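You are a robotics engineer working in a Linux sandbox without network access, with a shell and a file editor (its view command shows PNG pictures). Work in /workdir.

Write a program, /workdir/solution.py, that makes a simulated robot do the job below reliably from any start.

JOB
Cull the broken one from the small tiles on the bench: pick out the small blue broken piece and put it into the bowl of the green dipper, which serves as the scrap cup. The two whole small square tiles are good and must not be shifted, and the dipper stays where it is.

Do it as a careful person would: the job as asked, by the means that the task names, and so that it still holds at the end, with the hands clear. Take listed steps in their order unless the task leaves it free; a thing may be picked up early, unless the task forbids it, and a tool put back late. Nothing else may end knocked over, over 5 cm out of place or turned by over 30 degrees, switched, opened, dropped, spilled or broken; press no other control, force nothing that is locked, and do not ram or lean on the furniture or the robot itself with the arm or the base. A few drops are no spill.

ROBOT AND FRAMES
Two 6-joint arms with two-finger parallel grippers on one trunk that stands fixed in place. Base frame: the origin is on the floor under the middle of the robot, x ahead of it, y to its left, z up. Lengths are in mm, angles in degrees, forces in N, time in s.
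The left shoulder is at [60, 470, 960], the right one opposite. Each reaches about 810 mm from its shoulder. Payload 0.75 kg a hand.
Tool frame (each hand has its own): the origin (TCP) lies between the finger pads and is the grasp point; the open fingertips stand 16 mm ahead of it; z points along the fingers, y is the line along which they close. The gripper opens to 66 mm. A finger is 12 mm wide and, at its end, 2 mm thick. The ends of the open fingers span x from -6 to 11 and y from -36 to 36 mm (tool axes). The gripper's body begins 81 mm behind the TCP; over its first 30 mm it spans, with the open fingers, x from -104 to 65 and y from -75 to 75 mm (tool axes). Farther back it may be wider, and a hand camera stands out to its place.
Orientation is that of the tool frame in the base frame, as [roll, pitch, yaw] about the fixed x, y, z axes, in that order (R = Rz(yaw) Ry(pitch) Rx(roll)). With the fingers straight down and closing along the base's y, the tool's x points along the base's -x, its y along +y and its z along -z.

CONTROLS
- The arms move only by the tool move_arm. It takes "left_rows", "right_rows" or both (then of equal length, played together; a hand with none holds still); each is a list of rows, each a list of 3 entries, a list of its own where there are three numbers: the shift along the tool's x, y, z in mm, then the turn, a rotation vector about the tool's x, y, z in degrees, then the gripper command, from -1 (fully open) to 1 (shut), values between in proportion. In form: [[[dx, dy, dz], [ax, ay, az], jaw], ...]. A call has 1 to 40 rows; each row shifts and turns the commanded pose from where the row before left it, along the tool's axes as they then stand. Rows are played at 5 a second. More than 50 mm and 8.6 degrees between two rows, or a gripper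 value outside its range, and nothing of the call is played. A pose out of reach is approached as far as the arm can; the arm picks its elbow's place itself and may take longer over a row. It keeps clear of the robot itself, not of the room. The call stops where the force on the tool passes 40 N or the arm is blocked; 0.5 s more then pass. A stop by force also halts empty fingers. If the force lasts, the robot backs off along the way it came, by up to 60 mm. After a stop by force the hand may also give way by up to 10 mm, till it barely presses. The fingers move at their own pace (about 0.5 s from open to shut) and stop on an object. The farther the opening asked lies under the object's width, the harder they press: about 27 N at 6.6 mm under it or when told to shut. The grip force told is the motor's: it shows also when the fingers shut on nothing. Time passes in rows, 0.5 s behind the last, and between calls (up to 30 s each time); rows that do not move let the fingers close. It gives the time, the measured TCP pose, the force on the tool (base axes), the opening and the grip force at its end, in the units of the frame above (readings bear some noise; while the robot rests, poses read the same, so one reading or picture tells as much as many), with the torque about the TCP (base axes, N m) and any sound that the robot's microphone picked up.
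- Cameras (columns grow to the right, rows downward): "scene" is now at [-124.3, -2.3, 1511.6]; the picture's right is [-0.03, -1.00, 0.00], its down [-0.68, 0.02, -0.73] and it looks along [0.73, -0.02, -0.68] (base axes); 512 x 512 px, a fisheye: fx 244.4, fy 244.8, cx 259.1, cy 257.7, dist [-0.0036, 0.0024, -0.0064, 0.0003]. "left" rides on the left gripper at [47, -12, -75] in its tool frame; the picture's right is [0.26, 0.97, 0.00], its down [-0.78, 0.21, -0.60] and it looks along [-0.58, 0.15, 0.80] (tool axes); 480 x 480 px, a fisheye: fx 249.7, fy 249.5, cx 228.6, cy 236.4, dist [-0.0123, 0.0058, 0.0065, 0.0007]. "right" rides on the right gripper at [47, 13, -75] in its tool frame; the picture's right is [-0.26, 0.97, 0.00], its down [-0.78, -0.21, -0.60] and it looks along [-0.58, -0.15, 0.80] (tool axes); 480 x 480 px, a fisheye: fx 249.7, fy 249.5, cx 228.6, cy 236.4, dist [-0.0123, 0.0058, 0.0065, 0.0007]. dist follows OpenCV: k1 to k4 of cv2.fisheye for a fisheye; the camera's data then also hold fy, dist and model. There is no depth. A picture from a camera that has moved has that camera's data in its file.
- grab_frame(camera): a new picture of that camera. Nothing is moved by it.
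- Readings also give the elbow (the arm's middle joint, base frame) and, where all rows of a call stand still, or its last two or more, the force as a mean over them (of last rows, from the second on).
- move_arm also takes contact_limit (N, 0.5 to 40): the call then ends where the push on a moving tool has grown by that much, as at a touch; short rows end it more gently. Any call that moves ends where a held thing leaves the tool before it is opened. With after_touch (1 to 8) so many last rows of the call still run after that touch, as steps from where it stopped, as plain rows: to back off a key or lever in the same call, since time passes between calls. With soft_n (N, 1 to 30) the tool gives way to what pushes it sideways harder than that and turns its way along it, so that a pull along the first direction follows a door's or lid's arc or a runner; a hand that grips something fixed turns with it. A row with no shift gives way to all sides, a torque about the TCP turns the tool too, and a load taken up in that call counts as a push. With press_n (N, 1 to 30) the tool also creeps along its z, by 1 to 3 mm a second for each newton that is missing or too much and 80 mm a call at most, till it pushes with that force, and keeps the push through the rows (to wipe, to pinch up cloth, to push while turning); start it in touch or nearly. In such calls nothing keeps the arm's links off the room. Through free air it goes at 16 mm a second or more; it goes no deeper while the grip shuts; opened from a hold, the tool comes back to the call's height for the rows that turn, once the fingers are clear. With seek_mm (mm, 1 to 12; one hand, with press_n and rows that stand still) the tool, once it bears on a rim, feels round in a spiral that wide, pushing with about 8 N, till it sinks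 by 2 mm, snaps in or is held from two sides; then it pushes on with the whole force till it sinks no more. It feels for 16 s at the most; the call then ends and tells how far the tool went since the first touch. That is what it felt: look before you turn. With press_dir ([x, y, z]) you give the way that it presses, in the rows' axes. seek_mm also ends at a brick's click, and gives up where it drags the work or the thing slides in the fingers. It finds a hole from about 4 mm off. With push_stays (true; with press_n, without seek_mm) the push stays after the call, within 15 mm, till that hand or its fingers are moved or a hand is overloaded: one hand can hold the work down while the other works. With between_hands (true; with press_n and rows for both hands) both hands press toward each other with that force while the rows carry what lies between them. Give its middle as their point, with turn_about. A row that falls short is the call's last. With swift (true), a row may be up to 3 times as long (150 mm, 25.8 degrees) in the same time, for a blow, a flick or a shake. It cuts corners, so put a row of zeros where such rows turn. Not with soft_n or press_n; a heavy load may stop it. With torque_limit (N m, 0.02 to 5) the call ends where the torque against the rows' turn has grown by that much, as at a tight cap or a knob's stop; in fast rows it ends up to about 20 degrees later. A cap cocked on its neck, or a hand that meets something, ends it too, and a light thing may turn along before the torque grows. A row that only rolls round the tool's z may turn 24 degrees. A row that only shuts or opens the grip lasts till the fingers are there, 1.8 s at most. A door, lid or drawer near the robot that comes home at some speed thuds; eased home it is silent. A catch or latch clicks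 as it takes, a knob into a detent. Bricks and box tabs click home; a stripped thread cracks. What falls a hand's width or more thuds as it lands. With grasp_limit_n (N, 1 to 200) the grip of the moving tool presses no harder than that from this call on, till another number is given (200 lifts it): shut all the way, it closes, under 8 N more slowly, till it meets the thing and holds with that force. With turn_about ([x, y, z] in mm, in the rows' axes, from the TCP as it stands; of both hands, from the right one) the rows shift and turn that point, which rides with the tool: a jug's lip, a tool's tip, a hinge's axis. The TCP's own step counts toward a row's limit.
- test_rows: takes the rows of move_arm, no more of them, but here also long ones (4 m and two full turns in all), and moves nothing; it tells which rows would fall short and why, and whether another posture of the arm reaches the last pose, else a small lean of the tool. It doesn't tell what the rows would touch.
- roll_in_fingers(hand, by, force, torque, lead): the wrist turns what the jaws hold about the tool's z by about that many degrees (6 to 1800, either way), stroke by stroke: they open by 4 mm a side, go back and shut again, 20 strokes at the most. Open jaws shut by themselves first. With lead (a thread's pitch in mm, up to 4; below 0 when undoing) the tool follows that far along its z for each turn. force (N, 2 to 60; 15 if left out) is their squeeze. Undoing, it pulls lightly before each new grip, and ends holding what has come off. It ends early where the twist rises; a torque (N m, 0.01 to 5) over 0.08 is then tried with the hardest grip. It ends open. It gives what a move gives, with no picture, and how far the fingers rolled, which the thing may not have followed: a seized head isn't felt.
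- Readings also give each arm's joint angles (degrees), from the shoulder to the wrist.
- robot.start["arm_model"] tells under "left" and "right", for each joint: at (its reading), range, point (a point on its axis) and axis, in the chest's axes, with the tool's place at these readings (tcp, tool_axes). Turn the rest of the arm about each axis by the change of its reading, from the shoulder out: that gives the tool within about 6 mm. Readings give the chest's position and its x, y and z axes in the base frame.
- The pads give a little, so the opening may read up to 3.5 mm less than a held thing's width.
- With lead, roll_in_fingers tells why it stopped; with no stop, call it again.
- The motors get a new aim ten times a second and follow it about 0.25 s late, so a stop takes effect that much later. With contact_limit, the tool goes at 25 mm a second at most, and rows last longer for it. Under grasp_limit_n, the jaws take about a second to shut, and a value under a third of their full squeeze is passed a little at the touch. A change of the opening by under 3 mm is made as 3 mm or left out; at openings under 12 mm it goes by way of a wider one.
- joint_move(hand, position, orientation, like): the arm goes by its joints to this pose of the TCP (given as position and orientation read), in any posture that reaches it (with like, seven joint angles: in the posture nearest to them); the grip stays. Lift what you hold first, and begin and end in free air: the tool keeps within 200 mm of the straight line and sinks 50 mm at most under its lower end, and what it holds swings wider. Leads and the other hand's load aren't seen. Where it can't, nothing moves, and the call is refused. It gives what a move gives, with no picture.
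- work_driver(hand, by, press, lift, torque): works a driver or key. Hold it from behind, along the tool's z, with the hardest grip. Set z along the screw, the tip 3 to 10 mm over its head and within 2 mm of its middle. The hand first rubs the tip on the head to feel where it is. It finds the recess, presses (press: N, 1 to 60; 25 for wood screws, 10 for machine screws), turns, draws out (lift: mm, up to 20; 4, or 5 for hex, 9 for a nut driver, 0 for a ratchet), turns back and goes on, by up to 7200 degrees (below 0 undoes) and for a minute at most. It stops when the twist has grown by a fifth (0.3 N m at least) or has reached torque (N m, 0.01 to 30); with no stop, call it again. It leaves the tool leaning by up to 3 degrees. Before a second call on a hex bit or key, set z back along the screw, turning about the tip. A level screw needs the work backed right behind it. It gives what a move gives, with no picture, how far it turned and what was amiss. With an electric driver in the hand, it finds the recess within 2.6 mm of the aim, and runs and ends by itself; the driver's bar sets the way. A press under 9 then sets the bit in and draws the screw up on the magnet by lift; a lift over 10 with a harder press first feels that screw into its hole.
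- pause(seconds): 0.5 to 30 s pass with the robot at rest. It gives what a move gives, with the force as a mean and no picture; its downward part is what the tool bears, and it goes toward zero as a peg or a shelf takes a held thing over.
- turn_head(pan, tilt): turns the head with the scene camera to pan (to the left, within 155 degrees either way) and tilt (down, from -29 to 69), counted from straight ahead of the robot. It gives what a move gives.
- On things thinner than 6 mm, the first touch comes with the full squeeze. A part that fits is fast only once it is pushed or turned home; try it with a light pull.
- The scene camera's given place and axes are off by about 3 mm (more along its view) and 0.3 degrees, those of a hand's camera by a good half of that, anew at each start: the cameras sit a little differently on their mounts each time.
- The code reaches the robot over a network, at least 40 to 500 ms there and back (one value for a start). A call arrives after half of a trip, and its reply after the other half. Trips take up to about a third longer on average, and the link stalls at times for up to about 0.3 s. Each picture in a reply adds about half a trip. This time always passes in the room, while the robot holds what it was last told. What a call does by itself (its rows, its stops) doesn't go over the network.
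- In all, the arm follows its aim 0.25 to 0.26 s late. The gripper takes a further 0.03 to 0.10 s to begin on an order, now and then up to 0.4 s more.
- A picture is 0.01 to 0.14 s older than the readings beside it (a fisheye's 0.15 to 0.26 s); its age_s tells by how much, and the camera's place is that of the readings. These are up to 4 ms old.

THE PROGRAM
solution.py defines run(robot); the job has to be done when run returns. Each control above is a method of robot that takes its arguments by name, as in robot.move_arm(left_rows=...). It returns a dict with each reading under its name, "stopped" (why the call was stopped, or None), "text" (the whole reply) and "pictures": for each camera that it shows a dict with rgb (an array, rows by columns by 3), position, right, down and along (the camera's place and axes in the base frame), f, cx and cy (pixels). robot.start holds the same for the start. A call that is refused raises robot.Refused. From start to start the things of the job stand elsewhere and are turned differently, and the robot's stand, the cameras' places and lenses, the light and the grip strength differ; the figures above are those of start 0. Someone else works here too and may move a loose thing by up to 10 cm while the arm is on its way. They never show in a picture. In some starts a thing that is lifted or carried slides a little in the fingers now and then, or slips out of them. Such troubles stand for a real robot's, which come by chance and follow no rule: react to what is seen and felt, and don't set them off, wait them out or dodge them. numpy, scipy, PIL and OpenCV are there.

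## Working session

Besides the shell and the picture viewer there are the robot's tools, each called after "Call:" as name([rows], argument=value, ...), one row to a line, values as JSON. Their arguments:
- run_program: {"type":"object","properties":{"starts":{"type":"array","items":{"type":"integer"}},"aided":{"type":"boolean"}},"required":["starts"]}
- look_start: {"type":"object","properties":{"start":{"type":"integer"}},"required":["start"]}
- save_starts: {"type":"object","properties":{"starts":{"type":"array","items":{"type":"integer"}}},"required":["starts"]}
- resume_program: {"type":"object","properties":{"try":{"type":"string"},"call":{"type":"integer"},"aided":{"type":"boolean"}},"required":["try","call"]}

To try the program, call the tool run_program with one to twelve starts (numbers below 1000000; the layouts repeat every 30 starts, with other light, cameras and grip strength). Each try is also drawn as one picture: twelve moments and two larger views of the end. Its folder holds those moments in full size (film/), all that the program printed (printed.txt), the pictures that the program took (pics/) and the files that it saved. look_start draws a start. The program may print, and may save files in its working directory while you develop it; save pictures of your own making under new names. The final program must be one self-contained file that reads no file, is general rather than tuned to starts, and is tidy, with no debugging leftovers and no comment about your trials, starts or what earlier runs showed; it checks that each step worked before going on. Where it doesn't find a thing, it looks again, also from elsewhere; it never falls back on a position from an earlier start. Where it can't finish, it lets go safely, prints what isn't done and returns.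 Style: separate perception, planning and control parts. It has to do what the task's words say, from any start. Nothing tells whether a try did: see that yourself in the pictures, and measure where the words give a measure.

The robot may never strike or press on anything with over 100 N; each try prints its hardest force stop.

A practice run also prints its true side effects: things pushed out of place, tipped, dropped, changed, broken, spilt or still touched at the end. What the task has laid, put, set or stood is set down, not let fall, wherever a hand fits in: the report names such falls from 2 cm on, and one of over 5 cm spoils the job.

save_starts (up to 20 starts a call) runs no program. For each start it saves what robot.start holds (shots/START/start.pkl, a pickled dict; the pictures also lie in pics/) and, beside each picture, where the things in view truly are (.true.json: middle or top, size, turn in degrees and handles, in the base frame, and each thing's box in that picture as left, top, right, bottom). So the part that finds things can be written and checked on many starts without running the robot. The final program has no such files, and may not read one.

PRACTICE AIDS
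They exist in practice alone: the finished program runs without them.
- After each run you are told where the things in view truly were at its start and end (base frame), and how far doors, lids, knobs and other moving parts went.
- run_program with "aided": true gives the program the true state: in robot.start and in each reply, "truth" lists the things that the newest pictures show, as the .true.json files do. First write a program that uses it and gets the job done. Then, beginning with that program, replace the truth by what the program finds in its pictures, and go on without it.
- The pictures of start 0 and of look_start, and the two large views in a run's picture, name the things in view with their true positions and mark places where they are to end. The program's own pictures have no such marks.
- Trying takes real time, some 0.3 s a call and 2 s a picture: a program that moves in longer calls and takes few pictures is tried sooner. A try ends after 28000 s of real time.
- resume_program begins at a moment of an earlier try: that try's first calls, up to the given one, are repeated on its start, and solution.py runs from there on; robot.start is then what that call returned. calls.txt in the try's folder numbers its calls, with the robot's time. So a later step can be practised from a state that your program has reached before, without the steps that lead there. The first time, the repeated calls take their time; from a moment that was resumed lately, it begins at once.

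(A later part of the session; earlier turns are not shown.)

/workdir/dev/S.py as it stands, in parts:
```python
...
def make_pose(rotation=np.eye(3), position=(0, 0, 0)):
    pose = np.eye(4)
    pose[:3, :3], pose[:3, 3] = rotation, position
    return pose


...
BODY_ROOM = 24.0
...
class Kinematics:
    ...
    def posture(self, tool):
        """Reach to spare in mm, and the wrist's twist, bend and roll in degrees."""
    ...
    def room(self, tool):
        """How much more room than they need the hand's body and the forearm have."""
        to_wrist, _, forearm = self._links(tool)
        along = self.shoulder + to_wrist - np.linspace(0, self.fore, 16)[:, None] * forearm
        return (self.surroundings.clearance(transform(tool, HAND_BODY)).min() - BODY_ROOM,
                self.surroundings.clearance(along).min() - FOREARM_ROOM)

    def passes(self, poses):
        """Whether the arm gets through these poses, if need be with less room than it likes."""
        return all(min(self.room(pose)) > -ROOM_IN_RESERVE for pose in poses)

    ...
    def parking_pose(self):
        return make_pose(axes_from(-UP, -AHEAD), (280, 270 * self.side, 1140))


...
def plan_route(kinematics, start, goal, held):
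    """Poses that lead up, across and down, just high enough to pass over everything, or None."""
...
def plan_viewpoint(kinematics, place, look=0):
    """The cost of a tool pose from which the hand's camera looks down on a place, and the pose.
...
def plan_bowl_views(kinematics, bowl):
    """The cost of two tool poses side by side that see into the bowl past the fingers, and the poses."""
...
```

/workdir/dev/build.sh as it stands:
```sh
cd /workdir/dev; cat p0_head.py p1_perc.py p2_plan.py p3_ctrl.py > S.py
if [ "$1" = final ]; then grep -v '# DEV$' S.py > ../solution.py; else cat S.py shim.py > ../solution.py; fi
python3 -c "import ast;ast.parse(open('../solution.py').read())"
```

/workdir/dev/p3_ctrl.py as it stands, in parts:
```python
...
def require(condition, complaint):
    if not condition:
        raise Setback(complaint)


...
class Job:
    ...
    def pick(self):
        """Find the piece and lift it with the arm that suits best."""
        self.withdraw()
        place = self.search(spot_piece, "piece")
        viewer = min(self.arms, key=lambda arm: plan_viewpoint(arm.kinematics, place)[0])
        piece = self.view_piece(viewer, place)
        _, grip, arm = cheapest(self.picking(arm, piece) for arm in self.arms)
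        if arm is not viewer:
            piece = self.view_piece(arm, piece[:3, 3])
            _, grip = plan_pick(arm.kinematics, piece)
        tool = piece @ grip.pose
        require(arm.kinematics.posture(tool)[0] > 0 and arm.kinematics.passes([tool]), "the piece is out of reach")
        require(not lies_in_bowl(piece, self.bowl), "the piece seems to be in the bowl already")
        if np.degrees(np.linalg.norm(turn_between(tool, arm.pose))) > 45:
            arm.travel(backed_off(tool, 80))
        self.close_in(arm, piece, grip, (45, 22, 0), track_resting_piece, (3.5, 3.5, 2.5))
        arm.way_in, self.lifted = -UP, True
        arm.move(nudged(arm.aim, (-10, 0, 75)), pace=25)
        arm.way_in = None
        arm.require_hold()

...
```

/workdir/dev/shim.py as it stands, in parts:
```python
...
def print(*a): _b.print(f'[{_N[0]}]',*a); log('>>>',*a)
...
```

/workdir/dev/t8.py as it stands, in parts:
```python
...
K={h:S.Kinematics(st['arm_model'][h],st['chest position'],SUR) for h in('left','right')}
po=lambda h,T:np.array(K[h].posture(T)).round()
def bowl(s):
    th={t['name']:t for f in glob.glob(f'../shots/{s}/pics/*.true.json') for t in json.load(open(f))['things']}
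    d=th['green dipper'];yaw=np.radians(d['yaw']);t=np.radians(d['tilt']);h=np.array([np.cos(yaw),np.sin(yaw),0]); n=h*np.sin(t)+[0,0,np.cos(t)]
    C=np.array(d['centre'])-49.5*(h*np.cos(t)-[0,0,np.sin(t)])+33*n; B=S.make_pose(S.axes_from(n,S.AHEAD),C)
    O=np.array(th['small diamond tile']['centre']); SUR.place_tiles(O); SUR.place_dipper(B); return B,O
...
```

```bash
cd /workdir/dev; python3 - <<'E'
s=open('p3_ctrl.py').read()
a='''        require(arm.kinematics.posture(tool)[0] > 0 and arm.kinematics.passes([tool]), "the piece is out of reach")
'''
assert a in s
s=s.replace(a,'''        require(arm.kinematics.posture(tool)[0] > 0, "the piece is out of reach")
        require(min(arm.kinematics.room(tool)) > -2 * BODY_ROOM, "there is no room for the hand at the piece")
''')
open('p3_ctrl.py','w').write(s)
E
sh build.sh; cat > t39.py <<'E'
from t8 import *
for s in range(30):
    B,O=bowl(s); P=O*(1,1,0)+(3,-3,891); out=[]
    for h in('right','left'):
        for look in range(3 if h=='right' else 1):
            c,T=S.plan_viewpoint(K[h],P,look); out.append(f'{h[0]}{look} c{c:.0f} z{T[2,3]:.0f} roll{po(h,T)[3]:.0f} {S.plan_route(K[h],K[h].parking_pose(),T,None) is not None}')
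    c,ts=S.plan_bowl_views(K['left'],S.make_pose(position=B[:3,3]))
    print(s,*out,'V%.0f'%c,[S.plan_route(K['left'],a,b,None) is not None for a,b in((K['left'].parking_pose(),ts[0]),ts,(ts[1],K['left'].parking_pose()))])
E
python3 t39.py
```

```text
0 r0 c3 z975 roll-54 True r1 c3 z975 roll38 True r2 c3 z975 roll126 True l0 c7 z975 roll44 True V16 [True, True, True]
1 r0 c3 z975 roll-54 True r1 c3 z975 roll38 True r2 c3 z975 roll126 True l0 c7 z975 roll44 True V12 [True, True, True]
2 r0 c3 z975 roll-57 True r1 c3 z975 roll35 True r2 c3 z975 roll123 True l0 c8 z975 roll49 True V16 [True, True, True]
3 r0 c3 z975 roll-57 True r1 c3 z975 roll35 True r2 c3 z975 roll123 True l0 c8 z975 roll49 True V16 [True, True, True]
4 r0 c3 z975 roll-50 True r1 c3 z975 roll42 True r2 c3 z975 roll130 True l0 c6 z975 roll39 True V12 [True, True, True]
5 r0 c3 z975 roll-54 True r1 c3 z975 roll38 True r2 c3 z975 roll126 True l0 c7 z975 roll44 True V16 [True, True, True]
6 r0 c3 z975 roll-50 True r1 c3 z975 roll42 True r2 c3 z975 roll130 True l0 c6 z975 roll39 True V12 [True, True, True]
7 r0 c3 z975 roll-55 True r1 c3 z975 roll37 True r2 c3 z975 roll125 True l0 c8 z975 roll40 True V18 [True, True, True]
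8 r0 c3 z975 roll-55 True r1 c3 z975 roll37 True r2 c3 z975 roll125 True l0 c8 z975 roll40 True V13 [True, True, True]
9 r0 c3 z975 roll-54 True r1 c3 z975 roll38 True r2 c3 z975 roll126 True l0 c7 z975 roll44 True V12 [True, True, True]
10 r0 c3 z975 roll-54 True r1 c3 z975 roll38 True r2 c3 z975 roll126 True l0 c7 z975 roll44 True V12 [True, True, True]
11 r0 c3 z975 roll-55 True r1 c3 z975 roll37 True r2 c3 z975 roll125 True l0 c8 z975 roll40 True V16 [True, True, True]
12 r0 c3 z975 roll-54 True r1 c3 z975 roll38 True r2 c3 z975 roll126 True l0 c7 z975 roll44 True V16 [True, True, True]
13 r0 c3 z975 roll-58 True r1 c3 z975 roll34 True r2 c3 z975 roll122 True l0 c9 z975 roll47 True V23 [True, True, True]
14 r0 c3 z975 roll-58 True r1 c3 z975 roll34 True r2 c3 z975 roll122 True l0 c9 z975 roll47 True V18 [True, True, True]
15 r0 c3 z975 roll-58 True r1 c3 z975 roll34 True r2 c3 z975 roll122 True l0 c9 z975 roll47 True V16 [True, True, True]
16 r0 c3 z975 roll-54 True r1 c3 z975 roll38 True r2 c3 z975 roll126 True l0 c7 z975 roll44 True V18 [True, True, True]
17 r0 c3 z975 roll-54 True r1 c3 z975 roll38 True r2 c3 z975 roll126 True l0 c7 z975 roll44 True V16 [True, True, True]
18 r0 c3 z975 roll-54 True r1 c3 z975 roll38 True r2 c3 z975 roll126 True l0 c7 z975 roll44 True V16 [True, True, True]
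19 r0 c3 z975 roll-50 True r1 c3 z975 roll42 True r2 c3 z975 roll130 True l0 c6 z975 roll39 True V7 [True, True, True]
20 r0 c3 z975 roll-54 True r1 c3 z975 roll38 True r2 c3 z975 roll126 True l0 c7 z975 roll44 True V12 [True, True, True]
21 r0 c3 z975 roll-55 True r1 c3 z975 roll37 True r2 c3 z975 roll125 True l0 c8 z975 roll40 True V16 [True, True, True]
22 r0 c3 z975 roll-54 True r1 c3 z975 roll38 True r2 c3 z975 roll126 True l0 c7 z975 roll44 True V16 [True, True, True]
23 r0 c3 z975 roll-57 True r1 c3 z975 roll35 True r2 c3 z975 roll123 True l0 c8 z975 roll49 True V12 [True, True, True]
24 r0 c3 z975 roll-54 True r1 c3 z975 roll38 True r2 c3 z975 roll126 True l0 c7 z975 roll44 True V16 [True, True, True]
25 r0 c3 z975 roll-57 True r1 c3 z975 roll35 True r2 c3 z975 roll123 True l0 c8 z975 roll49 True V20 [True, True, True]
26 r0 c3 z975 roll-54 True r1 c3 z975 roll38 True r2 c3 z975 roll126 True l0 c7 z975 roll44 True V10 [True, True, True]
27 r0 c3 z975 roll-58 True r1 c3 z975 roll34 True r2 c3 z975 roll122 True l0 c9 z975 roll47 True V16 [True, True, True]
28 r0 c3 z975 roll-57 True r1 c3 z975 roll35 True r2 c3 z975 roll123 True l0 c8 z975 roll49 True V23 [True, True, True]
29 r0 c3 z975 roll-50 True r1 c3 z975 roll42 True r2 c3 z975 roll130 True l0 c6 z975 roll39 True V12 [True, True, True]
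```

Call:
run_program(starts=[71,72,73,74,75,76,77,78,79,80,81,82])

```text
start 71: the program ran to its end; ended at 167 s after 94 calls; force stops 0; side effects: none; picture: runs/013_start71/film.png
truly, at the start (base frame, mm): broken tile piece middle [453.0, -183.0, 891.0], turned -90.0 degrees; green dipper middle [483.0, 26.0, 871.0], turned 95.0 degrees; small diamond tile middle [450.0, -180.0, 874.0], turned -90.0 degrees; stirring stick middle [560.0, -247.0, 1006.0], turned -115.0 degrees; small flower tile middle [450.0, -180.0, 858.0], turned -90.0 degrees; ladle middle [431.0, 332.0, 973.0], turned 99.0 degrees; grey rag middle [649.0, -314.0, 1017.0], turned -120.0 degrees; round wooden lid middle [700.0, -220.0, 986.0], turned -90.0 degrees; rusty corner iron middle [708.0, -95.0, 1016.0], turned -78.0 degrees; slurry basin middle [483.0, 397.0, 959.0], turned -90.0 degrees
truly, at the end (base frame, mm): broken tile piece middle [484.0, -8.0, 876.0], turned -66.0 degrees; green dipper middle [482.0, 26.0, 871.0], turned 95.0 degrees; ladle middle [431.0, 332.0, 973.0], turned 99.0 degrees; stirring stick middle [560.0, -247.0, 1006.0], turned -115.0 degrees; slurry basin middle [483.0, 397.0, 959.0], turned -90.0 degrees; small diamond tile middle [450.0, -180.0, 874.0], turned -90.0 degrees; small flower tile middle [450.0, -180.0, 858.0], turned -90.0 degrees; grey rag middle [649.0, -314.0, 1017.0], turned -120.0 degrees; wooden lath middle [485.0, -540.0, 858.0], turned -102.0 degrees; round wooden lid middle [700.0, -220.0, 986.0], turned -90.0 degrees
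[94] The broken piece lies in the dipper's bowl.

start 72: the program ran to its end; ended at 165 s after 82 calls; force stops 0; side effects: none; picture: runs/013_start72/film.png
truly, at the start (base frame, mm): broken tile piece middle [503.0, -132.0, 891.0], turned -90.0 degrees; green dipper middle [498.0, 90.0, 871.0], turned 116.0 degrees; small diamond tile middle [500.0, -130.0, 874.0], turned -90.0 degrees; small flower tile middle [500.0, -130.0, 858.0], turned -90.0 degrees; stirring stick middle [610.0, -196.0, 1006.0], turned -115.0 degrees; ladle middle [481.0, 382.0, 973.0], turned 99.0 degrees; grey rag middle [699.0, -263.0, 1017.0], turned -120.0 degrees
truly, at the end (base frame, mm): broken tile piece middle [518.0, 48.0, 882.0], turned 141.0 degrees; green dipper middle [497.0, 91.0, 871.0], turned 116.0 degrees; ladle middle [481.0, 382.0, 973.0], turned 99.0 degrees; stirring stick middle [610.0, -196.0, 1006.0], turned -115.0 degrees; small diamond tile middle [500.0, -130.0, 874.0], turned -90.0 degrees; slurry basin middle [533.0, 447.0, 959.0], turned -90.0 degrees; small flower tile middle [500.0, -130.0, 858.0], turned -90.0 degrees; wooden lath middle [535.0, -490.0, 858.0], turned -102.0 degrees; grey rag middle [699.0, -263.0, 1017.0], turned -120.0 degrees
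[82] The broken piece lies in the dipper's bowl.

start 73: the program ran to its end; ended at 266 s after 119 calls; force stops 0; side effects: none; picture: runs/013_start73/film.png
truly, at the start (base frame, mm): broken tile piece middle [503.0, -182.0, 891.0], turned -90.0 degrees; green dipper middle [501.0, 10.0, 871.0], turned -136.0 degrees; small diamond tile middle [500.0, -180.0, 874.0], turned -90.0 degrees; small flower tile middle [500.0, -180.0, 858.0], turned -90.0 degrees; stirring stick middle [610.0, -246.0, 1006.0], turned -115.0 degrees; ladle middle [481.0, 332.0, 973.0], turned 99.0 degrees; grey rag middle [699.0, -313.0, 1017.0], turned -120.0 degrees; slurry basin middle [533.0, 397.0, 959.0], turned -90.0 degrees
truly, at the end (base frame, mm): broken tile piece middle [527.0, 29.0, 877.0], turned 102.0 degrees; green dipper middle [495.0, 13.0, 871.0], turned -140.0 degrees; ladle middle [481.0, 332.0, 973.0], turned 99.0 degrees; slurry basin middle [533.0, 397.0, 959.0], turned -90.0 degrees; stirring stick middle [610.0, -246.0, 1006.0], turned -115.0 degrees; small diamond tile middle [503.0, -176.0, 874.0], turned -91.0 degrees; small flower tile middle [500.0, -180.0, 858.0], turned -90.0 degrees; grey rag middle [699.0, -313.0, 1017.0], turned -120.0 degrees
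[42] Setback: the piece had to be laid down, to be taken another way.
[119] The broken piece lies in the dipper's bowl.

start 74: the program ran to its end; ended at 162 s after 89 calls; force stops 0; side effects: none; picture: runs/013_start74/film.png
truly, at the start (base frame, mm): broken tile piece middle [503.0, -182.0, 891.0], turned -90.0 degrees; green dipper middle [520.0, 14.0, 871.0], turned -45.0 degrees; small diamond tile middle [500.0, -180.0, 874.0], turned -90.0 degrees; stirring stick middle [610.0, -246.0, 1006.0], turned -115.0 degrees; small flower tile middle [500.0, -180.0, 858.0], turned -90.0 degrees; ladle middle [481.0, 332.0, 973.0], turned 99.0 degrees; grey rag middle [699.0, -313.0, 1017.0], turned -120.0 degrees; slurry basin middle [533.0, 397.0, 959.0], turned -90.0 degrees
truly, at the end (base frame, mm): broken tile piece middle [505.0, 36.0, 893.0], turned 139.0 degrees; green dipper middle [522.0, 13.0, 871.0], turned -45.0 degrees; ladle middle [481.0, 332.0, 973.0], turned 99.0 degrees; stirring stick middle [610.0, -246.0, 1006.0], turned -115.0 degrees; small diamond tile middle [500.0, -180.0, 874.0], turned -90.0 degrees; slurry basin middle [533.0, 397.0, 959.0], turned -90.0 degrees; small flower tile middle [500.0, -180.0, 858.0], turned -90.0 degrees; grey rag middle [699.0, -313.0, 1017.0], turned -120.0 degrees
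[89] The broken piece lies in the dipper's bowl.

start 75: the program ran to its end; ended at 233 s after 112 calls; force stops 0; side effects: none; picture: runs/013_start75/film.png
truly, at the start (base frame, mm): broken tile piece middle [503.0, -182.0, 891.0], turned -90.0 degrees; green dipper middle [482.0, 43.0, 871.0], turned 76.0 degrees; small diamond tile middle [500.0, -180.0, 874.0], turned -90.0 degrees; stirring stick middle [610.0, -246.0, 1006.0], turned -115.0 degrees; small flower tile middle [500.0, -180.0, 858.0], turned -90.0 degrees; ladle middle [481.0, 332.0, 973.0], turned 99.0 degrees
truly, at the end (base frame, mm): broken tile piece middle [488.0, 4.0, 877.0], turned -176.0 degrees; green dipper middle [484.0, 43.0, 871.0], turned 79.0 degrees; ladle middle [481.0, 332.0, 973.0], turned 99.0 degrees; small diamond tile middle [500.0, -180.0, 874.0], turned -90.0 degrees; stirring stick middle [610.0, -246.0, 1006.0], turned -115.0 degrees; slurry basin middle [533.0, 397.0, 959.0], turned -90.0 degrees; small flower tile middle [500.0, -180.0, 858.0], turned -90.0 degrees; grey rag middle [699.0, -313.0, 1017.0], turned -120.0 degrees
[38] Setback: the piece had to be laid down, to be taken another way.
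[112] The broken piece lies in the dipper's bowl.

start 76: the program ran to its end; ended at 174 s after 90 calls; force stops 0; side effects: none; picture: runs/013_start76/film.png
truly, at the start (base frame, mm): broken tile piece middle [503.0, -133.0, 891.0], turned -90.0 degrees; green dipper middle [546.0, 73.0, 871.0], turned -100.0 degrees; small diamond tile middle [500.0, -130.0, 874.0], turned -90.0 degrees; small flower tile middle [500.0, -130.0, 858.0], turned -90.0 degrees; stirring stick middle [610.0, -197.0, 1006.0], turned -115.0 degrees; ladle middle [481.0, 381.0, 973.0], turned 99.0 degrees
truly, at the end (base frame, mm): broken tile piece middle [555.0, 108.0, 876.0], turned 134.0 degrees; green dipper middle [547.0, 76.0, 871.0], turned -98.0 degrees; ladle middle [481.0, 381.0, 973.0], turned 99.0 degrees; stirring stick middle [610.0, -197.0, 1006.0], turned -115.0 degrees; small diamond tile middle [500.0, -130.0, 874.0], turned -90.0 degrees; slurry basin middle [533.0, 447.0, 959.0], turned -90.0 degrees; small flower tile middle [500.0, -130.0, 858.0], turned -90.0 degrees; wooden lath middle [535.0, -490.0, 858.0], turned -102.0 degrees; grey rag middle [699.0, -264.0, 1017.0], turned -120.0 degrees
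[90] The broken piece lies in the dipper's bowl.

start 77: the program ran to its end; ended at 158 s after 81 calls; force stops 0; side effects: none; picture: runs/013_start77/film.png
truly, at the start (base frame, mm): broken tile piece middle [503.0, -132.0, 891.0], turned -90.0 degrees; green dipper middle [520.0, 106.0, 871.0], turned 105.0 degrees; small diamond tile middle [500.0, -130.0, 874.0], turned -90.0 degrees; small flower tile middle [500.0, -130.0, 858.0], turned -90.0 degrees; stirring stick middle [610.0, -196.0, 1006.0], turned -115.0 degrees; ladle middle [481.0, 382.0, 973.0], turned 99.0 degrees; grey rag middle [699.0, -263.0, 1017.0], turned -120.0 degrees
truly, at the end (base frame, mm): broken tile piece middle [525.0, 73.0, 877.0], turned -55.0 degrees; green dipper middle [520.0, 107.0, 871.0], turned 104.0 degrees; ladle middle [481.0, 382.0, 973.0], turned 99.0 degrees; stirring stick middle [610.0, -196.0, 1006.0], turned -115.0 degrees; slurry basin middle [533.0, 447.0, 959.0], turned -90.0 degrees; small diamond tile middle [500.0, -130.0, 874.0], turned -90.0 degrees; small flower tile middle [500.0, -130.0, 858.0], turned -90.0 degrees; grey rag middle [699.0, -263.0, 1017.0], turned -120.0 degrees; wooden lath middle [535.0, -490.0, 858.0], turned -102.0 degrees
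[81] The broken piece lies in the dipper's bowl.

start 78: the program ran to its end; ended at 102 s after 49 calls; force stops 0; side effects: none; picture: runs/013_start78/film.png
truly, at the start (base frame, mm): broken tile piece middle [503.0, -133.0, 891.0], turned -90.0 degrees; green dipper middle [485.0, 55.0, 871.0], turned 110.0 degrees; small diamond tile middle [500.0, -130.0, 874.0], turned -90.0 degrees; stirring stick middle [610.0, -197.0, 1006.0], turned -115.0 degrees; small flower tile middle [500.0, -130.0, 858.0], turned -90.0 degrees; ladle middle [481.0, 381.0, 973.0], turned 99.0 degrees; grey rag middle [699.0, -264.0, 1017.0], turned -120.0 degrees
truly, at the end (base frame, mm): broken tile piece middle [466.0, -230.0, 859.0], turned 101.0 degrees; green dipper middle [485.0, 55.0, 871.0], turned 110.0 degrees; ladle middle [481.0, 381.0, 973.0], turned 99.0 degrees; stirring stick middle [610.0, -197.0, 1006.0], turned -115.0 degrees; small diamond tile middle [500.0, -130.0, 874.0], turned -90.0 degrees; slurry basin middle [533.0, 447.0, 959.0], turned -90.0 degrees; small flower tile middle [500.0, -130.0, 858.0], turned -90.0 degrees; wooden lath middle [535.0, -490.0, 858.0], turned -102.0 degrees; grey rag middle [699.0, -264.0, 1017.0], turned -120.0 degrees
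[39] Setback: the piece had to be laid down, to be taken another way.
[49] The broken piece lies in the dipper's bowl.

start 79: the program ran to its end; ended at 129 s after 73 calls; force stops 0; side effects: none; picture: runs/013_start79/film.png
truly, at the start (base frame, mm): broken tile piece middle [453.0, -133.0, 891.0], turned -90.0 degrees; green dipper middle [469.0, 82.0, 871.0], turned -65.0 degrees; small diamond tile middle [450.0, -130.0, 874.0], turned -90.0 degrees; small flower tile middle [450.0, -130.0, 858.0], turned -90.0 degrees; stirring stick middle [560.0, -197.0, 1006.0], turned -115.0 degrees; ladle middle [431.0, 382.0, 973.0], turned 99.0 degrees; grey rag middle [649.0, -264.0, 1017.0], turned -120.0 degrees; slurry basin middle [483.0, 447.0, 959.0], turned -90.0 degrees; round wooden lid middle [700.0, -170.0, 986.0], turned -90.0 degrees
truly, at the end (base frame, mm): broken tile piece middle [452.0, 109.0, 877.0], turned 79.0 degrees; green dipper middle [467.0, 82.0, 871.0], turned -65.0 degrees; ladle middle [431.0, 382.0, 973.0], turned 99.0 degrees; stirring stick middle [560.0, -197.0, 1006.0], turned -115.0 degrees; slurry basin middle [483.0, 447.0, 959.0], turned -90.0 degrees; small diamond tile middle [450.0, -130.0, 874.0], turned -90.0 degrees; small flower tile middle [450.0, -130.0, 858.0], turned -90.0 degrees; grey rag middle [649.0, -264.0, 1017.0], turned -120.0 degrees; wooden lath middle [485.0, -490.0, 858.0], turned -102.0 degrees
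[73] The broken piece lies in the dipper's bowl.

start 80: the program ran to its end; ended at 142 s after 75 calls; force stops 0; side effects: none; picture: runs/013_start80/film.png
truly, at the start (base frame, mm): broken tile piece middle [503.0, -132.0, 891.0], turned -90.0 degrees; green dipper middle [488.0, 25.0, 871.0], turned -74.0 degrees; small diamond tile middle [500.0, -130.0, 874.0], turned -90.0 degrees; small flower tile middle [500.0, -130.0, 858.0], turned -90.0 degrees; stirring stick middle [610.0, -196.0, 1006.0], turned -115.0 degrees; ladle middle [481.0, 382.0, 973.0], turned 99.0 degrees
truly, at the end (base frame, mm): broken tile piece middle [475.0, 57.0, 876.0], turned 63.0 degrees; green dipper middle [486.0, 25.0, 871.0], turned -72.0 degrees; ladle middle [481.0, 382.0, 973.0], turned 99.0 degrees; stirring stick middle [610.0, -196.0, 1006.0], turned -115.0 degrees; slurry basin middle [533.0, 447.0, 959.0], turned -90.0 degrees; small diamond tile middle [500.0, -130.0, 874.0], turned -90.0 degrees; small flower tile middle [500.0, -130.0, 858.0], turned -90.0 degrees; wooden lath middle [535.0, -490.0, 858.0], turned -102.0 degrees; grey rag middle [699.0, -263.0, 1017.0], turned -120.0 degrees
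[75] The broken piece lies in the dipper's bowl.

start 81: the program ran to its end; ended at 269 s after 126 calls; force stops 0; side effects: none; picture: runs/013_start81/film.png
truly, at the start (base frame, mm): broken tile piece middle [453.0, -182.0, 891.0], turned -90.0 degrees; green dipper middle [428.0, 6.0, 871.0], turned 84.0 degrees; ladle middle [431.0, 332.0, 973.0], turned 99.0 degrees; slurry basin middle [483.0, 397.0, 959.0], turned -90.0 degrees; stirring stick middle [560.0, -246.0, 1006.0], turned -115.0 degrees; small diamond tile middle [450.0, -180.0, 874.0], turned -90.0 degrees; small flower tile middle [450.0, -180.0, 858.0], turned -90.0 degrees; long-handled border stencil middle [726.0, 433.0, 1027.0], turned -90.0 degrees; wooden-handled trowel middle [522.0, 720.0, 967.0], turned 70.0 degrees; pallet board middle [751.0, 488.0, 969.0], turned -90.0 degrees; grey rag middle [649.0, -313.0, 1017.0], turned -120.0 degrees; round wooden lid middle [700.0, -220.0, 986.0], turned -90.0 degrees; rusty corner iron middle [708.0, -95.0, 1016.0], turned -78.0 degrees
truly, at the end (base frame, mm): broken tile piece middle [418.0, -29.0, 876.0], turned -50.0 degrees; green dipper middle [429.0, 5.0, 871.0], turned 83.0 degrees; ladle middle [431.0, 332.0, 973.0], turned 99.0 degrees; stirring stick middle [560.0, -246.0, 1006.0], turned -115.0 degrees; slurry basin middle [483.0, 397.0, 959.0], turned -90.0 degrees; small diamond tile middle [450.0, -180.0, 874.0], turned -90.0 degrees; small flower tile middle [450.0, -180.0, 858.0], turned -90.0 degrees; grey rag middle [649.0, -313.0, 1017.0], turned -120.0 degrees; wooden lath middle [485.0, -540.0, 858.0], turned -102.0 degrees
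[42] Setback: the piece had to be laid down, to be taken another way.
[126] The broken piece lies in the dipper's bowl.

start 82: the program ran to its end; ended at 169 s after 81 calls; force stops 0; side effects: none; picture: runs/013_start82/film.png
truly, at the start (base frame, mm): broken tile piece middle [503.0, -133.0, 891.0], turned -90.0 degrees; green dipper middle [519.0, 29.0, 871.0], turned -44.0 degrees; small diamond tile middle [500.0, -130.0, 874.0], turned -90.0 degrees; small flower tile middle [500.0, -130.0, 858.0], turned -90.0 degrees; stirring stick middle [610.0, -197.0, 1006.0], turned -115.0 degrees; ladle middle [481.0, 381.0, 973.0], turned 99.0 degrees
truly, at the end (base frame, mm): broken tile piece middle [501.0, 54.0, 876.0], turned 149.0 degrees; green dipper middle [522.0, 28.0, 871.0], turned -45.0 degrees; ladle middle [481.0, 381.0, 973.0], turned 99.0 degrees; stirring stick middle [610.0, -197.0, 1006.0], turned -115.0 degrees; slurry basin middle [533.0, 447.0, 959.0], turned -90.0 degrees; small diamond tile middle [500.0, -130.0, 874.0], turned -90.0 degrees; small flower tile middle [500.0, -130.0, 858.0], turned -90.0 degrees; wooden lath middle [535.0, -490.0, 858.0], turned -102.0 degrees; grey rag middle [699.0, -264.0, 1017.0], turned -120.0 degrees
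[81] The broken piece lies in the dipper's bowl.
```

```bash
cd /workdir/runs; grep -v "peak\|green" 013_start78/dev.txt | cut -c1-190; echo ======; grep -v "peak\|green" 013_start73/dev.txt | cut -c1-190 | sed -n 10,110p
```

```text
 1 t=2.5 right n=9 [281.7, -269.1, 1136.0] F [8.2, 9.0, 7.9] w 66.1 0.0 q [ 42  -9  86   0 104  42]   
 2 t=5.5 left n=12 [283.4, 267.8, 1136.3] F [10.0, -8.3, 5.1] w 66.1 0.0 q [ 42  -9  86   0 104  42]   
   [4s] spot_tiles [ 500. -128.  882.]
   [6s] spot_bowl [493.  22. 920.]
 7 t=12.4 right n=18 [406.4, 47.3, 1032.1] F [-11.8, -20.4, -6.7] w 66.1 0.0 q [58 37 45 -5 69 10]   
 9 t=15.4 right n=11 [516.0, -51.3, 1020.1] F [-5.0, -2.9, -7.2] w 66.1 0.1 q [41 37 47  4 68 -8]   
        tilt 22 to 127
   [10r] find_bowl q=1.00 (array([494.1,  24.5, 927.8]), array([0.8, 2.3, 7.8])) [-17.8 -13.4   0. ]
 11 t=28.0 right n=18 [283.1, -266.6, 1137.3] F [9.3, 8.5, 7.2] w 66.1 0.1 q [ 42  -9  85   0 104  42]   
   [13s] spot_piece [ 502. -124.  891.]
 14 t=34.3 right n=21 [485.0, -137.2, 980.9] F [2.1, 1.2, 6.4] w 66.1 0.0 q [ 38  27  69   0  69 -53]   
   [15r] find_resting_piece q=0.81 (array([ 504.2, -118.9,  884. ]), array([ 2.2,  5.1, -7. ])) 
 16 t=37.6 right n=3 [484.7, -137.6, 979.0] F [2.4, 2.6, 5.9] w 60.0 0.1 q [ 38  27  69   0  69 -53]   
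 17 t=39.6 right n=7 [497.3, -128.3, 941.2] F [-16.3, -14.7, -3.9] w 60.0 0.1 q [ 40  36  60  -6  75 -54]   
 18 t=40.8 right n=3 [498.1, -128.0, 944.4] F [-16.3, -15.3, -4.1] w 60.0 0.1 q [ 40  36  59  -6  76 -54]   
   [19r] track_resting_piece q=0.91 (array([ 499.5, -124. ,  892.1]), array([-4.7, -5.1,  8.1])) [-2.9  4.6  0.6]
      gap 45 miss [-2.9  2.6  7.7]
 20 t=42.8 right n=4 [501.5, -128.6, 929.8] F [-20.4, -15.0, -4.9] w 60.0 0.2 q [ 40  42  51  -5  83 -56]   
   [21r] track_resting_piece q=0.90 (array([ 498.6, -125.1,  892.9]), array([-0.9, -1.2,  0.8])) [-0.2 -1.3 -0.3]
      gap 22 miss [-3.1 -0.5  0.5]
 22 t=45.3 right n=5 [505.5, -130.0, 911.2] F [1.9, 2.4, 5.8] w 60.0 0.1 q [ 39  42  53  -5  80 -56]   
 23 t=46.4 right n=3 [502.6, -132.8, 901.4] F [11.9, 10.3, 4.9] w 60.0 0.1 q [ 39  42  55  -5  79 -56]   
 24 t=47.6 right n=3 [500.9, -133.5, 902.0] F [6.0, 6.2, 0.7] w 60.0 0.0 q [ 39  42  55  -5  79 -56]   
 25 t=48.8 right n=3 [502.8, -132.2, 901.5] F [21.2, 15.6, 1.8] w 60.0 0.0 q [ 39  42  55  -5  79 -56]   
   [26r] track_resting_piece q=0.90 (array([ 497.7, -124.8,  892.8]), array([-0.9,  0.3, -0. ])) [ 0.9 -0.8  0.2]
      gap 0 miss [0.  0.6 6.8]
 27 t=51.0 right n=3 [501.3, -133.3, 903.7] F [-0.6, -1.3, -6.6] w 60.0 0.1 q [ 39  42  55  -5  79 -56]   
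 28 t=52.1 right n=3 [501.4, -131.0, 908.7] F [13.4, 9.4, -3.1] w 60.0 0.0 q [ 39  42  54  -5  80 -56]   
   [29r] track_resting_piece q=0.85 (array([ 498. , -124.9,  893.4]), array([ 0.3, -0.1,  0.6])) [-0.4  0.9  0.1]
      gap 0 miss [-1.2  1.4 -0.1]
 30 t=54.6 right n=3 [501.2, -130.1, 909.9] F [3.0, 2.0, 0.1] w 42.6 32.7 q [ 39  42  54  -5  80 -56]   
 31 t=56.4 right n=6 [492.2, -128.8, 981.0] F [1.2, -0.5, -8.5] w 42.6 33.0 q [ 40  40  44  -5  92 -56]   
   [32r] track_held_piece q=0.90 (array([ 488.8, -121.6,  962.5]), array([ 1.2,  1.3, -2.5])) [ 2.6  1.6 -0.7]
 33 t=74.0 right n=40 [465.2, -223.5, 926.5] F [1.4, 2.0, 5.5] w 42.6 32.7 q [ 30  26  79   4  75 101]   
 34 t=74.8 right n=1 [465.1, -223.5, 926.1] F [1.6, 1.5, 4.6] w 42.6 32.8 q [ 30  26  79   4  75 101]   
 35 t=76.9 right n=8 [466.5, -223.7, 880.3] F [1.3, 1.5, 4.6] w 42.6 32.6 q [ 30  30  82   4  69 101]   
 36 t=78.1 right n=3 [465.1, -225.0, 876.9] F [6.0, 3.6, 3.6] w 42.6 33.2 q [ 30  30  83   4  68 101]   
 37 t=79.5 right n=3 [465.0, -225.2, 876.7] F [-1.5, -0.8, 1.9] w 59.7 0.0 q [ 30  30  83   4  68 101]   
 38 t=81.8 right n=9 [466.1, -229.7, 938.8] F [0.3, 0.7, -7.8] w 59.7 0.0 q [ 29  27  75   4  81 101]   
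 39 t=86.4 right n=20 [283.4, -269.1, 1136.7] F [9.9, 8.9, 7.3] w 59.7 0.0 q [ 42  -9  86   0 104  42]   
>>> Setback: the piece had to be laid down, to be taken another way.
 40 t=87.8 right n=3 [282.7, -269.7, 1136.6] F [5.1, 3.8, 1.0] w 65.7 0.0 q [ 42  -9  86   0 104  42]   
   [42s] spot_bowl [493.  22. 920.]
 43 t=93.0 left n=17 [407.4, -6.5, 1044.6] F [-5.9, 7.2, 0.1] w 66.1 0.2 q [56 28 59 -6 64 11]   
 45 t=96.0 left n=11 [511.7, 99.3, 1027.3] F [-2.0, -0.6, -7.2] w 66.1 0.1 q [38 27 62  5 63 -9]   
        tilt 19 to 117
   [46l] find_bowl q=0.83 (array([494.1,  29. , 916.4]), array([ 0.8,  6.8, -3.6])) [-16.5  -8.4   0. ]
      blue 0
      blue 170
 47 t=100.6 left n=16 [284.1, 269.3, 1136.3] F [7.8, -6.1, 2.3] w 66.1 0.1 q [ 42  -9  86   0 104  42]   
>>> The broken piece lies in the dipper's bowl.
======
   [13s] spot_piece [ 504. -180.  891.]
 14 t=39.3 right n=21 [484.6, -190.5, 980.6] F [2.0, 1.1, 5.3] w 66.0 0.0 q [ 33  20  79   0  65 -57]   
   [15r] find_resting_piece q=0.85 (array([ 500.3, -179.5,  886.4]), array([-3.7,  0.5, -4.6])) 
 16 t=43.1 right n=3 [484.1, -190.2, 979.0] F [-0.7, -0.6, 4.8] w 60.0 0.1 q [ 33  20  79   0  65 -58]   
 17 t=45.5 right n=7 [502.6, -185.9, 945.4] F [-17.7, -12.3, -4.6] w 60.0 0.0 q [ 34  35  60  -4  83 -61]   
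 18 t=47.0 right n=3 [502.0, -183.2, 946.8] F [-7.9, -6.6, -2.1] w 60.0 0.1 q [ 35  35  60  -4  83 -61]   
   [19r] track_resting_piece q=0.85 (array([ 499.2, -179.8,  888.4]), array([-1.2, -0.3,  2. ])) [ 0.8 -2.  -0. ]
      gap 45 miss [-2.4 -2.1  2. ]
 20 t=50.4 right n=5 [500.6, -184.0, 927.6] F [4.9, 4.8, 4.8] w 60.0 0.0 q [ 35  35  63  -4  80 -61]   
 21 t=52.0 right n=3 [500.1, -185.4, 925.5] F [-18.1, -12.1, -3.8] w 60.0 0.0 q [ 35  35  63  -4  80 -61]   
 22 t=53.5 right n=3 [502.0, -185.8, 924.9] F [-11.6, -6.9, -0.3] w 60.0 0.1 q [ 34  36  63  -4  80 -61]   
 23 t=55.0 right n=3 [502.6, -185.7, 926.1] F [-18.0, -12.0, -3.6] w 60.0 0.1 q [ 34  36  63  -4  80 -61]   
   [24r] track_resting_piece q=0.76 (array([ 499.1, -179.3,  888.7]), array([-0.1,  0.5,  0.4])) [-0.4 -0.1  0.2]
      gap 22 miss [-0.6 -1.5  0.4]
 25 t=58.3 right n=5 [505.0, -184.2, 909.6] F [1.9, 0.8, 5.8] w 60.0 0.0 q [ 34  36  64  -4  77 -60]   
 26 t=59.9 right n=3 [502.4, -185.8, 900.9] F [4.6, 4.3, 5.3] w 60.0 0.0 q [ 34  36  66  -5  76 -60]   
 27 t=61.4 right n=3 [502.2, -186.7, 901.5] F [-12.1, -6.9, -1.9] w 60.0 0.0 q [ 34  36  66  -5  76 -60]   
 28 t=62.9 right n=3 [502.8, -186.0, 904.7] F [-15.4, -10.2, -2.3] w 60.0 0.1 q [ 34  36  65  -5  76 -60]   
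   [29r] track_resting_piece q=0.83 (array([ 499.5, -173. ,  883.8]), array([ 0.4,  6.3, -4.9])) [-1.6 -4.  -0.9]
      gap 0 miss [ 6.3 -1.  -4. ]
 30 t=66.2 right n=3 [504.6, -183.4, 902.6] F [11.2, 5.9, 10.8] w 60.4 0.9 q [ 36  34  70 -10  70 -56]   
 31 t=67.8 right n=3 [505.5, -181.1, 903.1] F [10.5, 2.9, 12.3] w 60.2 0.7 q [ 36  34  70 -10  70 -56]   
 32 t=69.3 right n=3 [505.1, -180.9, 903.1] F [9.6, -0.1, 12.0] w 59.7 0.0 q [ 36  34  71 -10  69 -56]   
 33 t=70.9 right n=3 [504.8, -180.8, 903.0] F [1.7, -7.3, 10.0] w 59.3 0.0 q [ 37  34  71 -10  69 -55]   
   [34r] track_resting_piece q=0.95 (array([ 502.1, -174. ,  887.8]), array([ 2.6, -1. ,  4. ])) [2.1 4.1 0.1]
      gap 0 miss [-1.3  1.   0.3]
 35 t=73.8 right n=3 [499.1, -173.6, 901.7] F [-3.7, -6.3, 7.3] w 44.4 32.6 q [ 37  34  71  -9  69 -55]   
 36 t=75.9 right n=6 [480.5, -171.4, 945.2] F [0.9, -1.3, -8.5] w 44.4 32.9 q [ 39  32  66  -8  80 -55]   
   [37r] track_held_piece q=0.84 (array([ 479.4, -165.3,  928.1]), array([ 1.5, -0.3, -2.5])) [ 3.3  1.7 -0.9]
 38 t=90.8 right n=24 [540.8, -77.9, 932.2] F [-1.9, -1.4, 3.7] w 42.3 31.8 q [40 49 39 -3 76  6]   
 39 t=93.4 right n=8 [539.7, -77.4, 890.0] F [-0.5, -0.6, 4.2] w 42.3 31.8 q [40 49 47 -3 68  7]   
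 40 t=95.1 right n=3 [539.4, -77.7, 887.7] F [5.8, 3.9, 4.0] w 60.4 0.1 q [40 49 47 -3 68  7]   
 41 t=97.8 right n=9 [518.8, -88.3, 939.3] F [0.1, 1.1, -6.9] w 60.4 0.1 q [41 44 47 -3 76  7]   
 42 t=102.8 right n=20 [282.0, -267.8, 1136.9] F [9.6, 9.4, 6.2] w 60.4 0.1 q [ 42  -9  86   0 104  42]   
>>> Setback: the piece had to be laid down, to be taken another way.
 43 t=105.0 right n=3 [281.9, -267.9, 1136.9] F [0.1, -1.0, -0.4] w 66.0 0.1 q [ 42  -9  86   0 104  42]   
   [45s] spot_bowl [531.  30. 920.]
 46 t=112.0 right n=19 [424.4, 47.6, 1025.0] F [-12.4, -19.1, -5.4] w 66.0 0.0 q [57 31 60 -9 49 14]   
 48 t=115.8 right n=11 [531.5, -59.5, 1011.3] F [-3.8, -1.4, -7.6] w 66.0 0.1 q [ 40  30  64   6  48 -10]   
        tilt 19 to -129
   [49r] find_bowl q=1.00 (array([526.5,  29.6, 919.3]), array([-4.1, -0.7, -0.7])) [ 15.1 -12.3   0. ]
      blue 0
      blue 0
 50 t=126.0 right n=18 [283.0, -265.8, 1135.8] F [9.8, 9.6, 8.1] w 66.0 0.0 q [ 42  -9  86   0 104  42]   
   [52s] spot_piece [526. -66. 891.]
 53 t=133.5 right n=21 [508.7, -80.2, 968.3] F [13.0, 12.6, 5.1] w 66.0 0.1 q [ 41  42  44   0  79 -50]   
   [54r] find_resting_piece q=0.81 (array([549.5, -70.2, 851.9]), array([ 23.5,  -4.2, -39.1])) 
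 55 t=140.5 right n=21 [504.6, -98.1, 940.6] F [2.3, 0.1, 6.9] w 66.0 0.0 q [ 42  28  79 -10  44  20]   
 56 t=142.2 right n=3 [504.4, -97.8, 939.8] F [1.9, 0.5, 6.0] w 60.0 0.1 q [ 42  28  79 -10  43  20]   
 57 t=144.6 right n=7 [516.0, -91.6, 899.8] F [-13.4, -11.1, 1.7] w 60.0 0.0 q [ 42  33  78 -10  40  20]   
 58 t=146.1 right n=3 [519.6, -90.6, 903.4] F [-11.9, -11.6, 1.4] w 60.0 0.1 q [ 42  33  77 -11  40  21]   
   [59r] track_resting_piece q=1.00 (array([549.2, -69.2, 855.1]), array([-0.3,  0.9,  3.2])) [-5.4  4.7 -0.8]
      gap 45 miss [ 8.7 -3.2  3.9]
 60 t=148.9 right n=4 [527.5, -88.0, 911.8] F [-15.9, -13.9, -1.7] w 60.0 0.1 q [ 42  38  64 -10  55  19]   
 61 t=150.4 right n=3 [523.7, -83.5, 911.2] F [-15.8, -14.8, -1.6] w 60.0 0.1 q [ 43  39  64 -10  56  19]   
   [62r] track_resting_piece q=0.98 (array([549. , -70.5, 855.4]), array([-0.2, -1.3,  0.3])) [-0.1  0.4  0.1]
      gap 45 miss [-1.3  2.1  0. ]
 63 t=153.8 right n=5 [529.8, -79.4, 887.4] F [-16.4, -13.7, 0.9] w 60.0 0.1 q [ 42  42  62 -10  54  19]   
 64 t=155.3 right n=3 [533.8, -81.6, 890.0] F [-11.5, -11.1, 0.2] w 60.0 0.1 q [ 42  42  62 -10  54  19]   
   [65r] track_resting_piece q=1.00 (array([549. , -69.8, 855.8]), array([-0. ,  0.7,  0.5])) [-0.1  0.   0. ]
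      gap 22 miss [-1.6 -0.5  0.6]
 66 t=158.4 right n=5 [539.1, -77.2, 873.1] F [-16.0, -13.2, 2.6] w 59.8 0.0 q [ 42  44  61 -10  53  19]   
 67 t=160.0 right n=3 [539.7, -76.9, 872.4] F [-16.9, -12.3, 2.5] w 59.8 0.0 q [ 42  44  61 -10  52  19]   
 68 t=161.5 right n=3 [540.6, -76.5, 871.9] F [-12.8, -9.2, 4.1] w 59.7 0.0 q [ 42  45  60 -10  53  19]   
 69 t=163.1 right n=3 [540.9, -76.7, 871.4] F [-15.9, -12.1, 3.4] w 59.7 0.0 q [ 42  45  60 -10  53  18]   
   [70r] track_resting_piece q=1.00 (array([548.3, -69.7, 856.5]), array([-0.7,  0.2,  0.7])) [0.3 0.1 0.3]
      gap 0 miss [-1.7  1.   0.4]
 71 t=165.9 right n=3 [542.4, -78.6, 869.2] F [-11.1, -6.8, 4.3] w 42.3 33.0 q [ 42  45  60 -10  53  18]   
 72 t=168.0 right n=6 [533.8, -85.6, 908.9] F [1.1, 0.9, -8.6] w 42.3 33.5 q [ 42  43  56 -10  62  18]   
   [73r] track_held_piece q=1.00 (array([539.8, -78.2, 896.3]), array([-0.4,  0.4,  2.1])) [ 0.7 -0.4 -0.1]
 74 t=174.8 right n=23 [503.0, -63.7, 1019.2] F [-13.4, -5.7, -1.0] w 42.3 32.8 q [ 28  32  70  59  60 -84]   
 75 t=176.8 right n=5 [504.8, -64.2, 1006.4] F [0.6, 1.3, 4.2] w 42.3 33.3 q [ 28  33  71  61  59 -86]   
   [76r] track_held_piece q=0.98 (array([ 500.4,  -48.8, 1001.5]), array([-0.1, -0.5, -0.3])) [0.1 0.4 0.2]
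 77 t=182.8 left n=19 [479.6, 17.9, 1093.2] F [-15.4, 13.6, -5.1] w 66.0 0.1 q [38 24 68 44 47 27]   
   [78l] track_piece q=0.76 (array([504.7, -59.5, 994.3]), array([  4.3, -10.6,  -7.2])) [ 1.3  1.7 -2.8]
 79 t=185.7 left n=3 [479.8, 17.4, 1093.7] F [-6.3, 4.7, -1.2] w 52.0 0.1 q [38 24 68 44 47 27]   
 80 t=188.6 left n=10 [492.8, 5.8, 1046.6] F [3.8, -1.3, 7.3] w 52.0 0.2 q [38 28 70 50 42 20]   
 81 t=190.1 left n=3 [491.9, 7.1, 1038.3] F [3.0, -1.7, 6.0] w 52.0 0.2 q [38 28 71 50 41 19]   
   [82l] track_piece q=0.88 (array([502.1, -58.8, 994.9]), array([-2.6,  0.7,  0.6])) [ 1.1 -0.2 -0.7]
      gap 60 miss [-2.1  2.5  1. ]
 83 t=194.0 left n=6 [495.5, -17.2, 1018.5] F [-15.6, 14.3, -1.5] w 52.0 0.1 q [40 33 66 48 40 22]   
 84 t=195.6 left n=3 [496.5, -18.3, 1021.4] F [-14.7, 12.7, -2.1] w 52.0 0.1 q [40 33 66 48 40 22]   
 85 t=197.1 left n=3 [495.6, -18.5, 1023.0] F [-11.4, 7.7, -1.3] w 52.0 0.1 q [40 33 66 48 40 22]   
   [86l] track_piece q=0.90 (array([501.6, -58.9, 994.7]), array([-0.4, -0.2, -0.2])) [-0.2  0.4  0.2]
      gap 30 miss [0.7 0.7 0.7]
 87 t=200.7 left n=6 [504.0, -40.1, 1008.9] F [-17.3, 16.4, -1.8] w 52.0 0.1 q [41 38 59 47 40 24]   
 88 t=202.2 left n=3 [502.8, -42.3, 1009.2] F [-0.5, 2.1, 2.9] w 52.0 0.1 q [41 38 59 47 40 24]   
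 89 t=203.7 left n=3 [503.2, -42.5, 1008.4] F [-10.5, 9.9, -1.3] w 52.0 0.1 q [41 39 59 46 40 24]   
 90 t=205.3 left n=3 [500.9, -42.8, 1006.4] F [-1.3, 1.7, 3.4] w 52.0 0.1 q [41 39 59 46 40 24]   
   [91l] track_piece q=0.80 (array([501.2, -58.7, 994.4]), array([-0.4,  0.2, -0.3])) [0.2 0.3 0.3]
      gap 0 miss [1.3 0.9 0.4]
 92 t=208.5 left n=3 [501.2, -42.7, 1005.1] F [-4.2, 3.9, 1.4] w 17.2 33.1 q [41 39 59 47 40 24]   
 93 t=210.3 right n=3 [506.1, -65.7, 1000.3] F [1.7, 1.0, 1.9] w 66.0 0.1 q [ 28  33  71  61  59 -86]   
 94 t=213.0 right n=9 [508.9, -130.8, 1029.0] F [19.2, 8.5, -1.3] w 66.0 0.2 q [ 21  27  76  60  67 -87]   
 95 t=218.6 right n=23 [281.4, -268.0, 1134.2] F [2.7, -0.4, -6.9] w 66.0 0.0 q [ 42  -9  86   0 104  42]   
 96 t=225.7 left n=23 [496.9, 36.8, 986.9] F [18.7, -19.5, 3.3] w 17.2 33.3 q [ 48  43  42 -11  76   1]   
   [97l] track_held_piece q=0.97 (array([498.7,  36.9, 966.5]), array([-2.7, -0.1, -0.4])) [ 0.6 -0.5 -0.6]
        tilt 21 to -129
   [97l] find_bowl q=0.62 (array([527. ,  30. , 921.3]), array([0.5, 0.4, 2. ])) [ 1.7 -1.   0.1]
      plan 19.9 9.9 [25. 14. 64. -4.] [23. 35.]
 98 t=229.1 left n=3 [502.2, 36.9, 988.3] F [7.5, -7.2, 0.7] w 17.2 33.2 q [ 48  42  42 -13  74   3]   
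```

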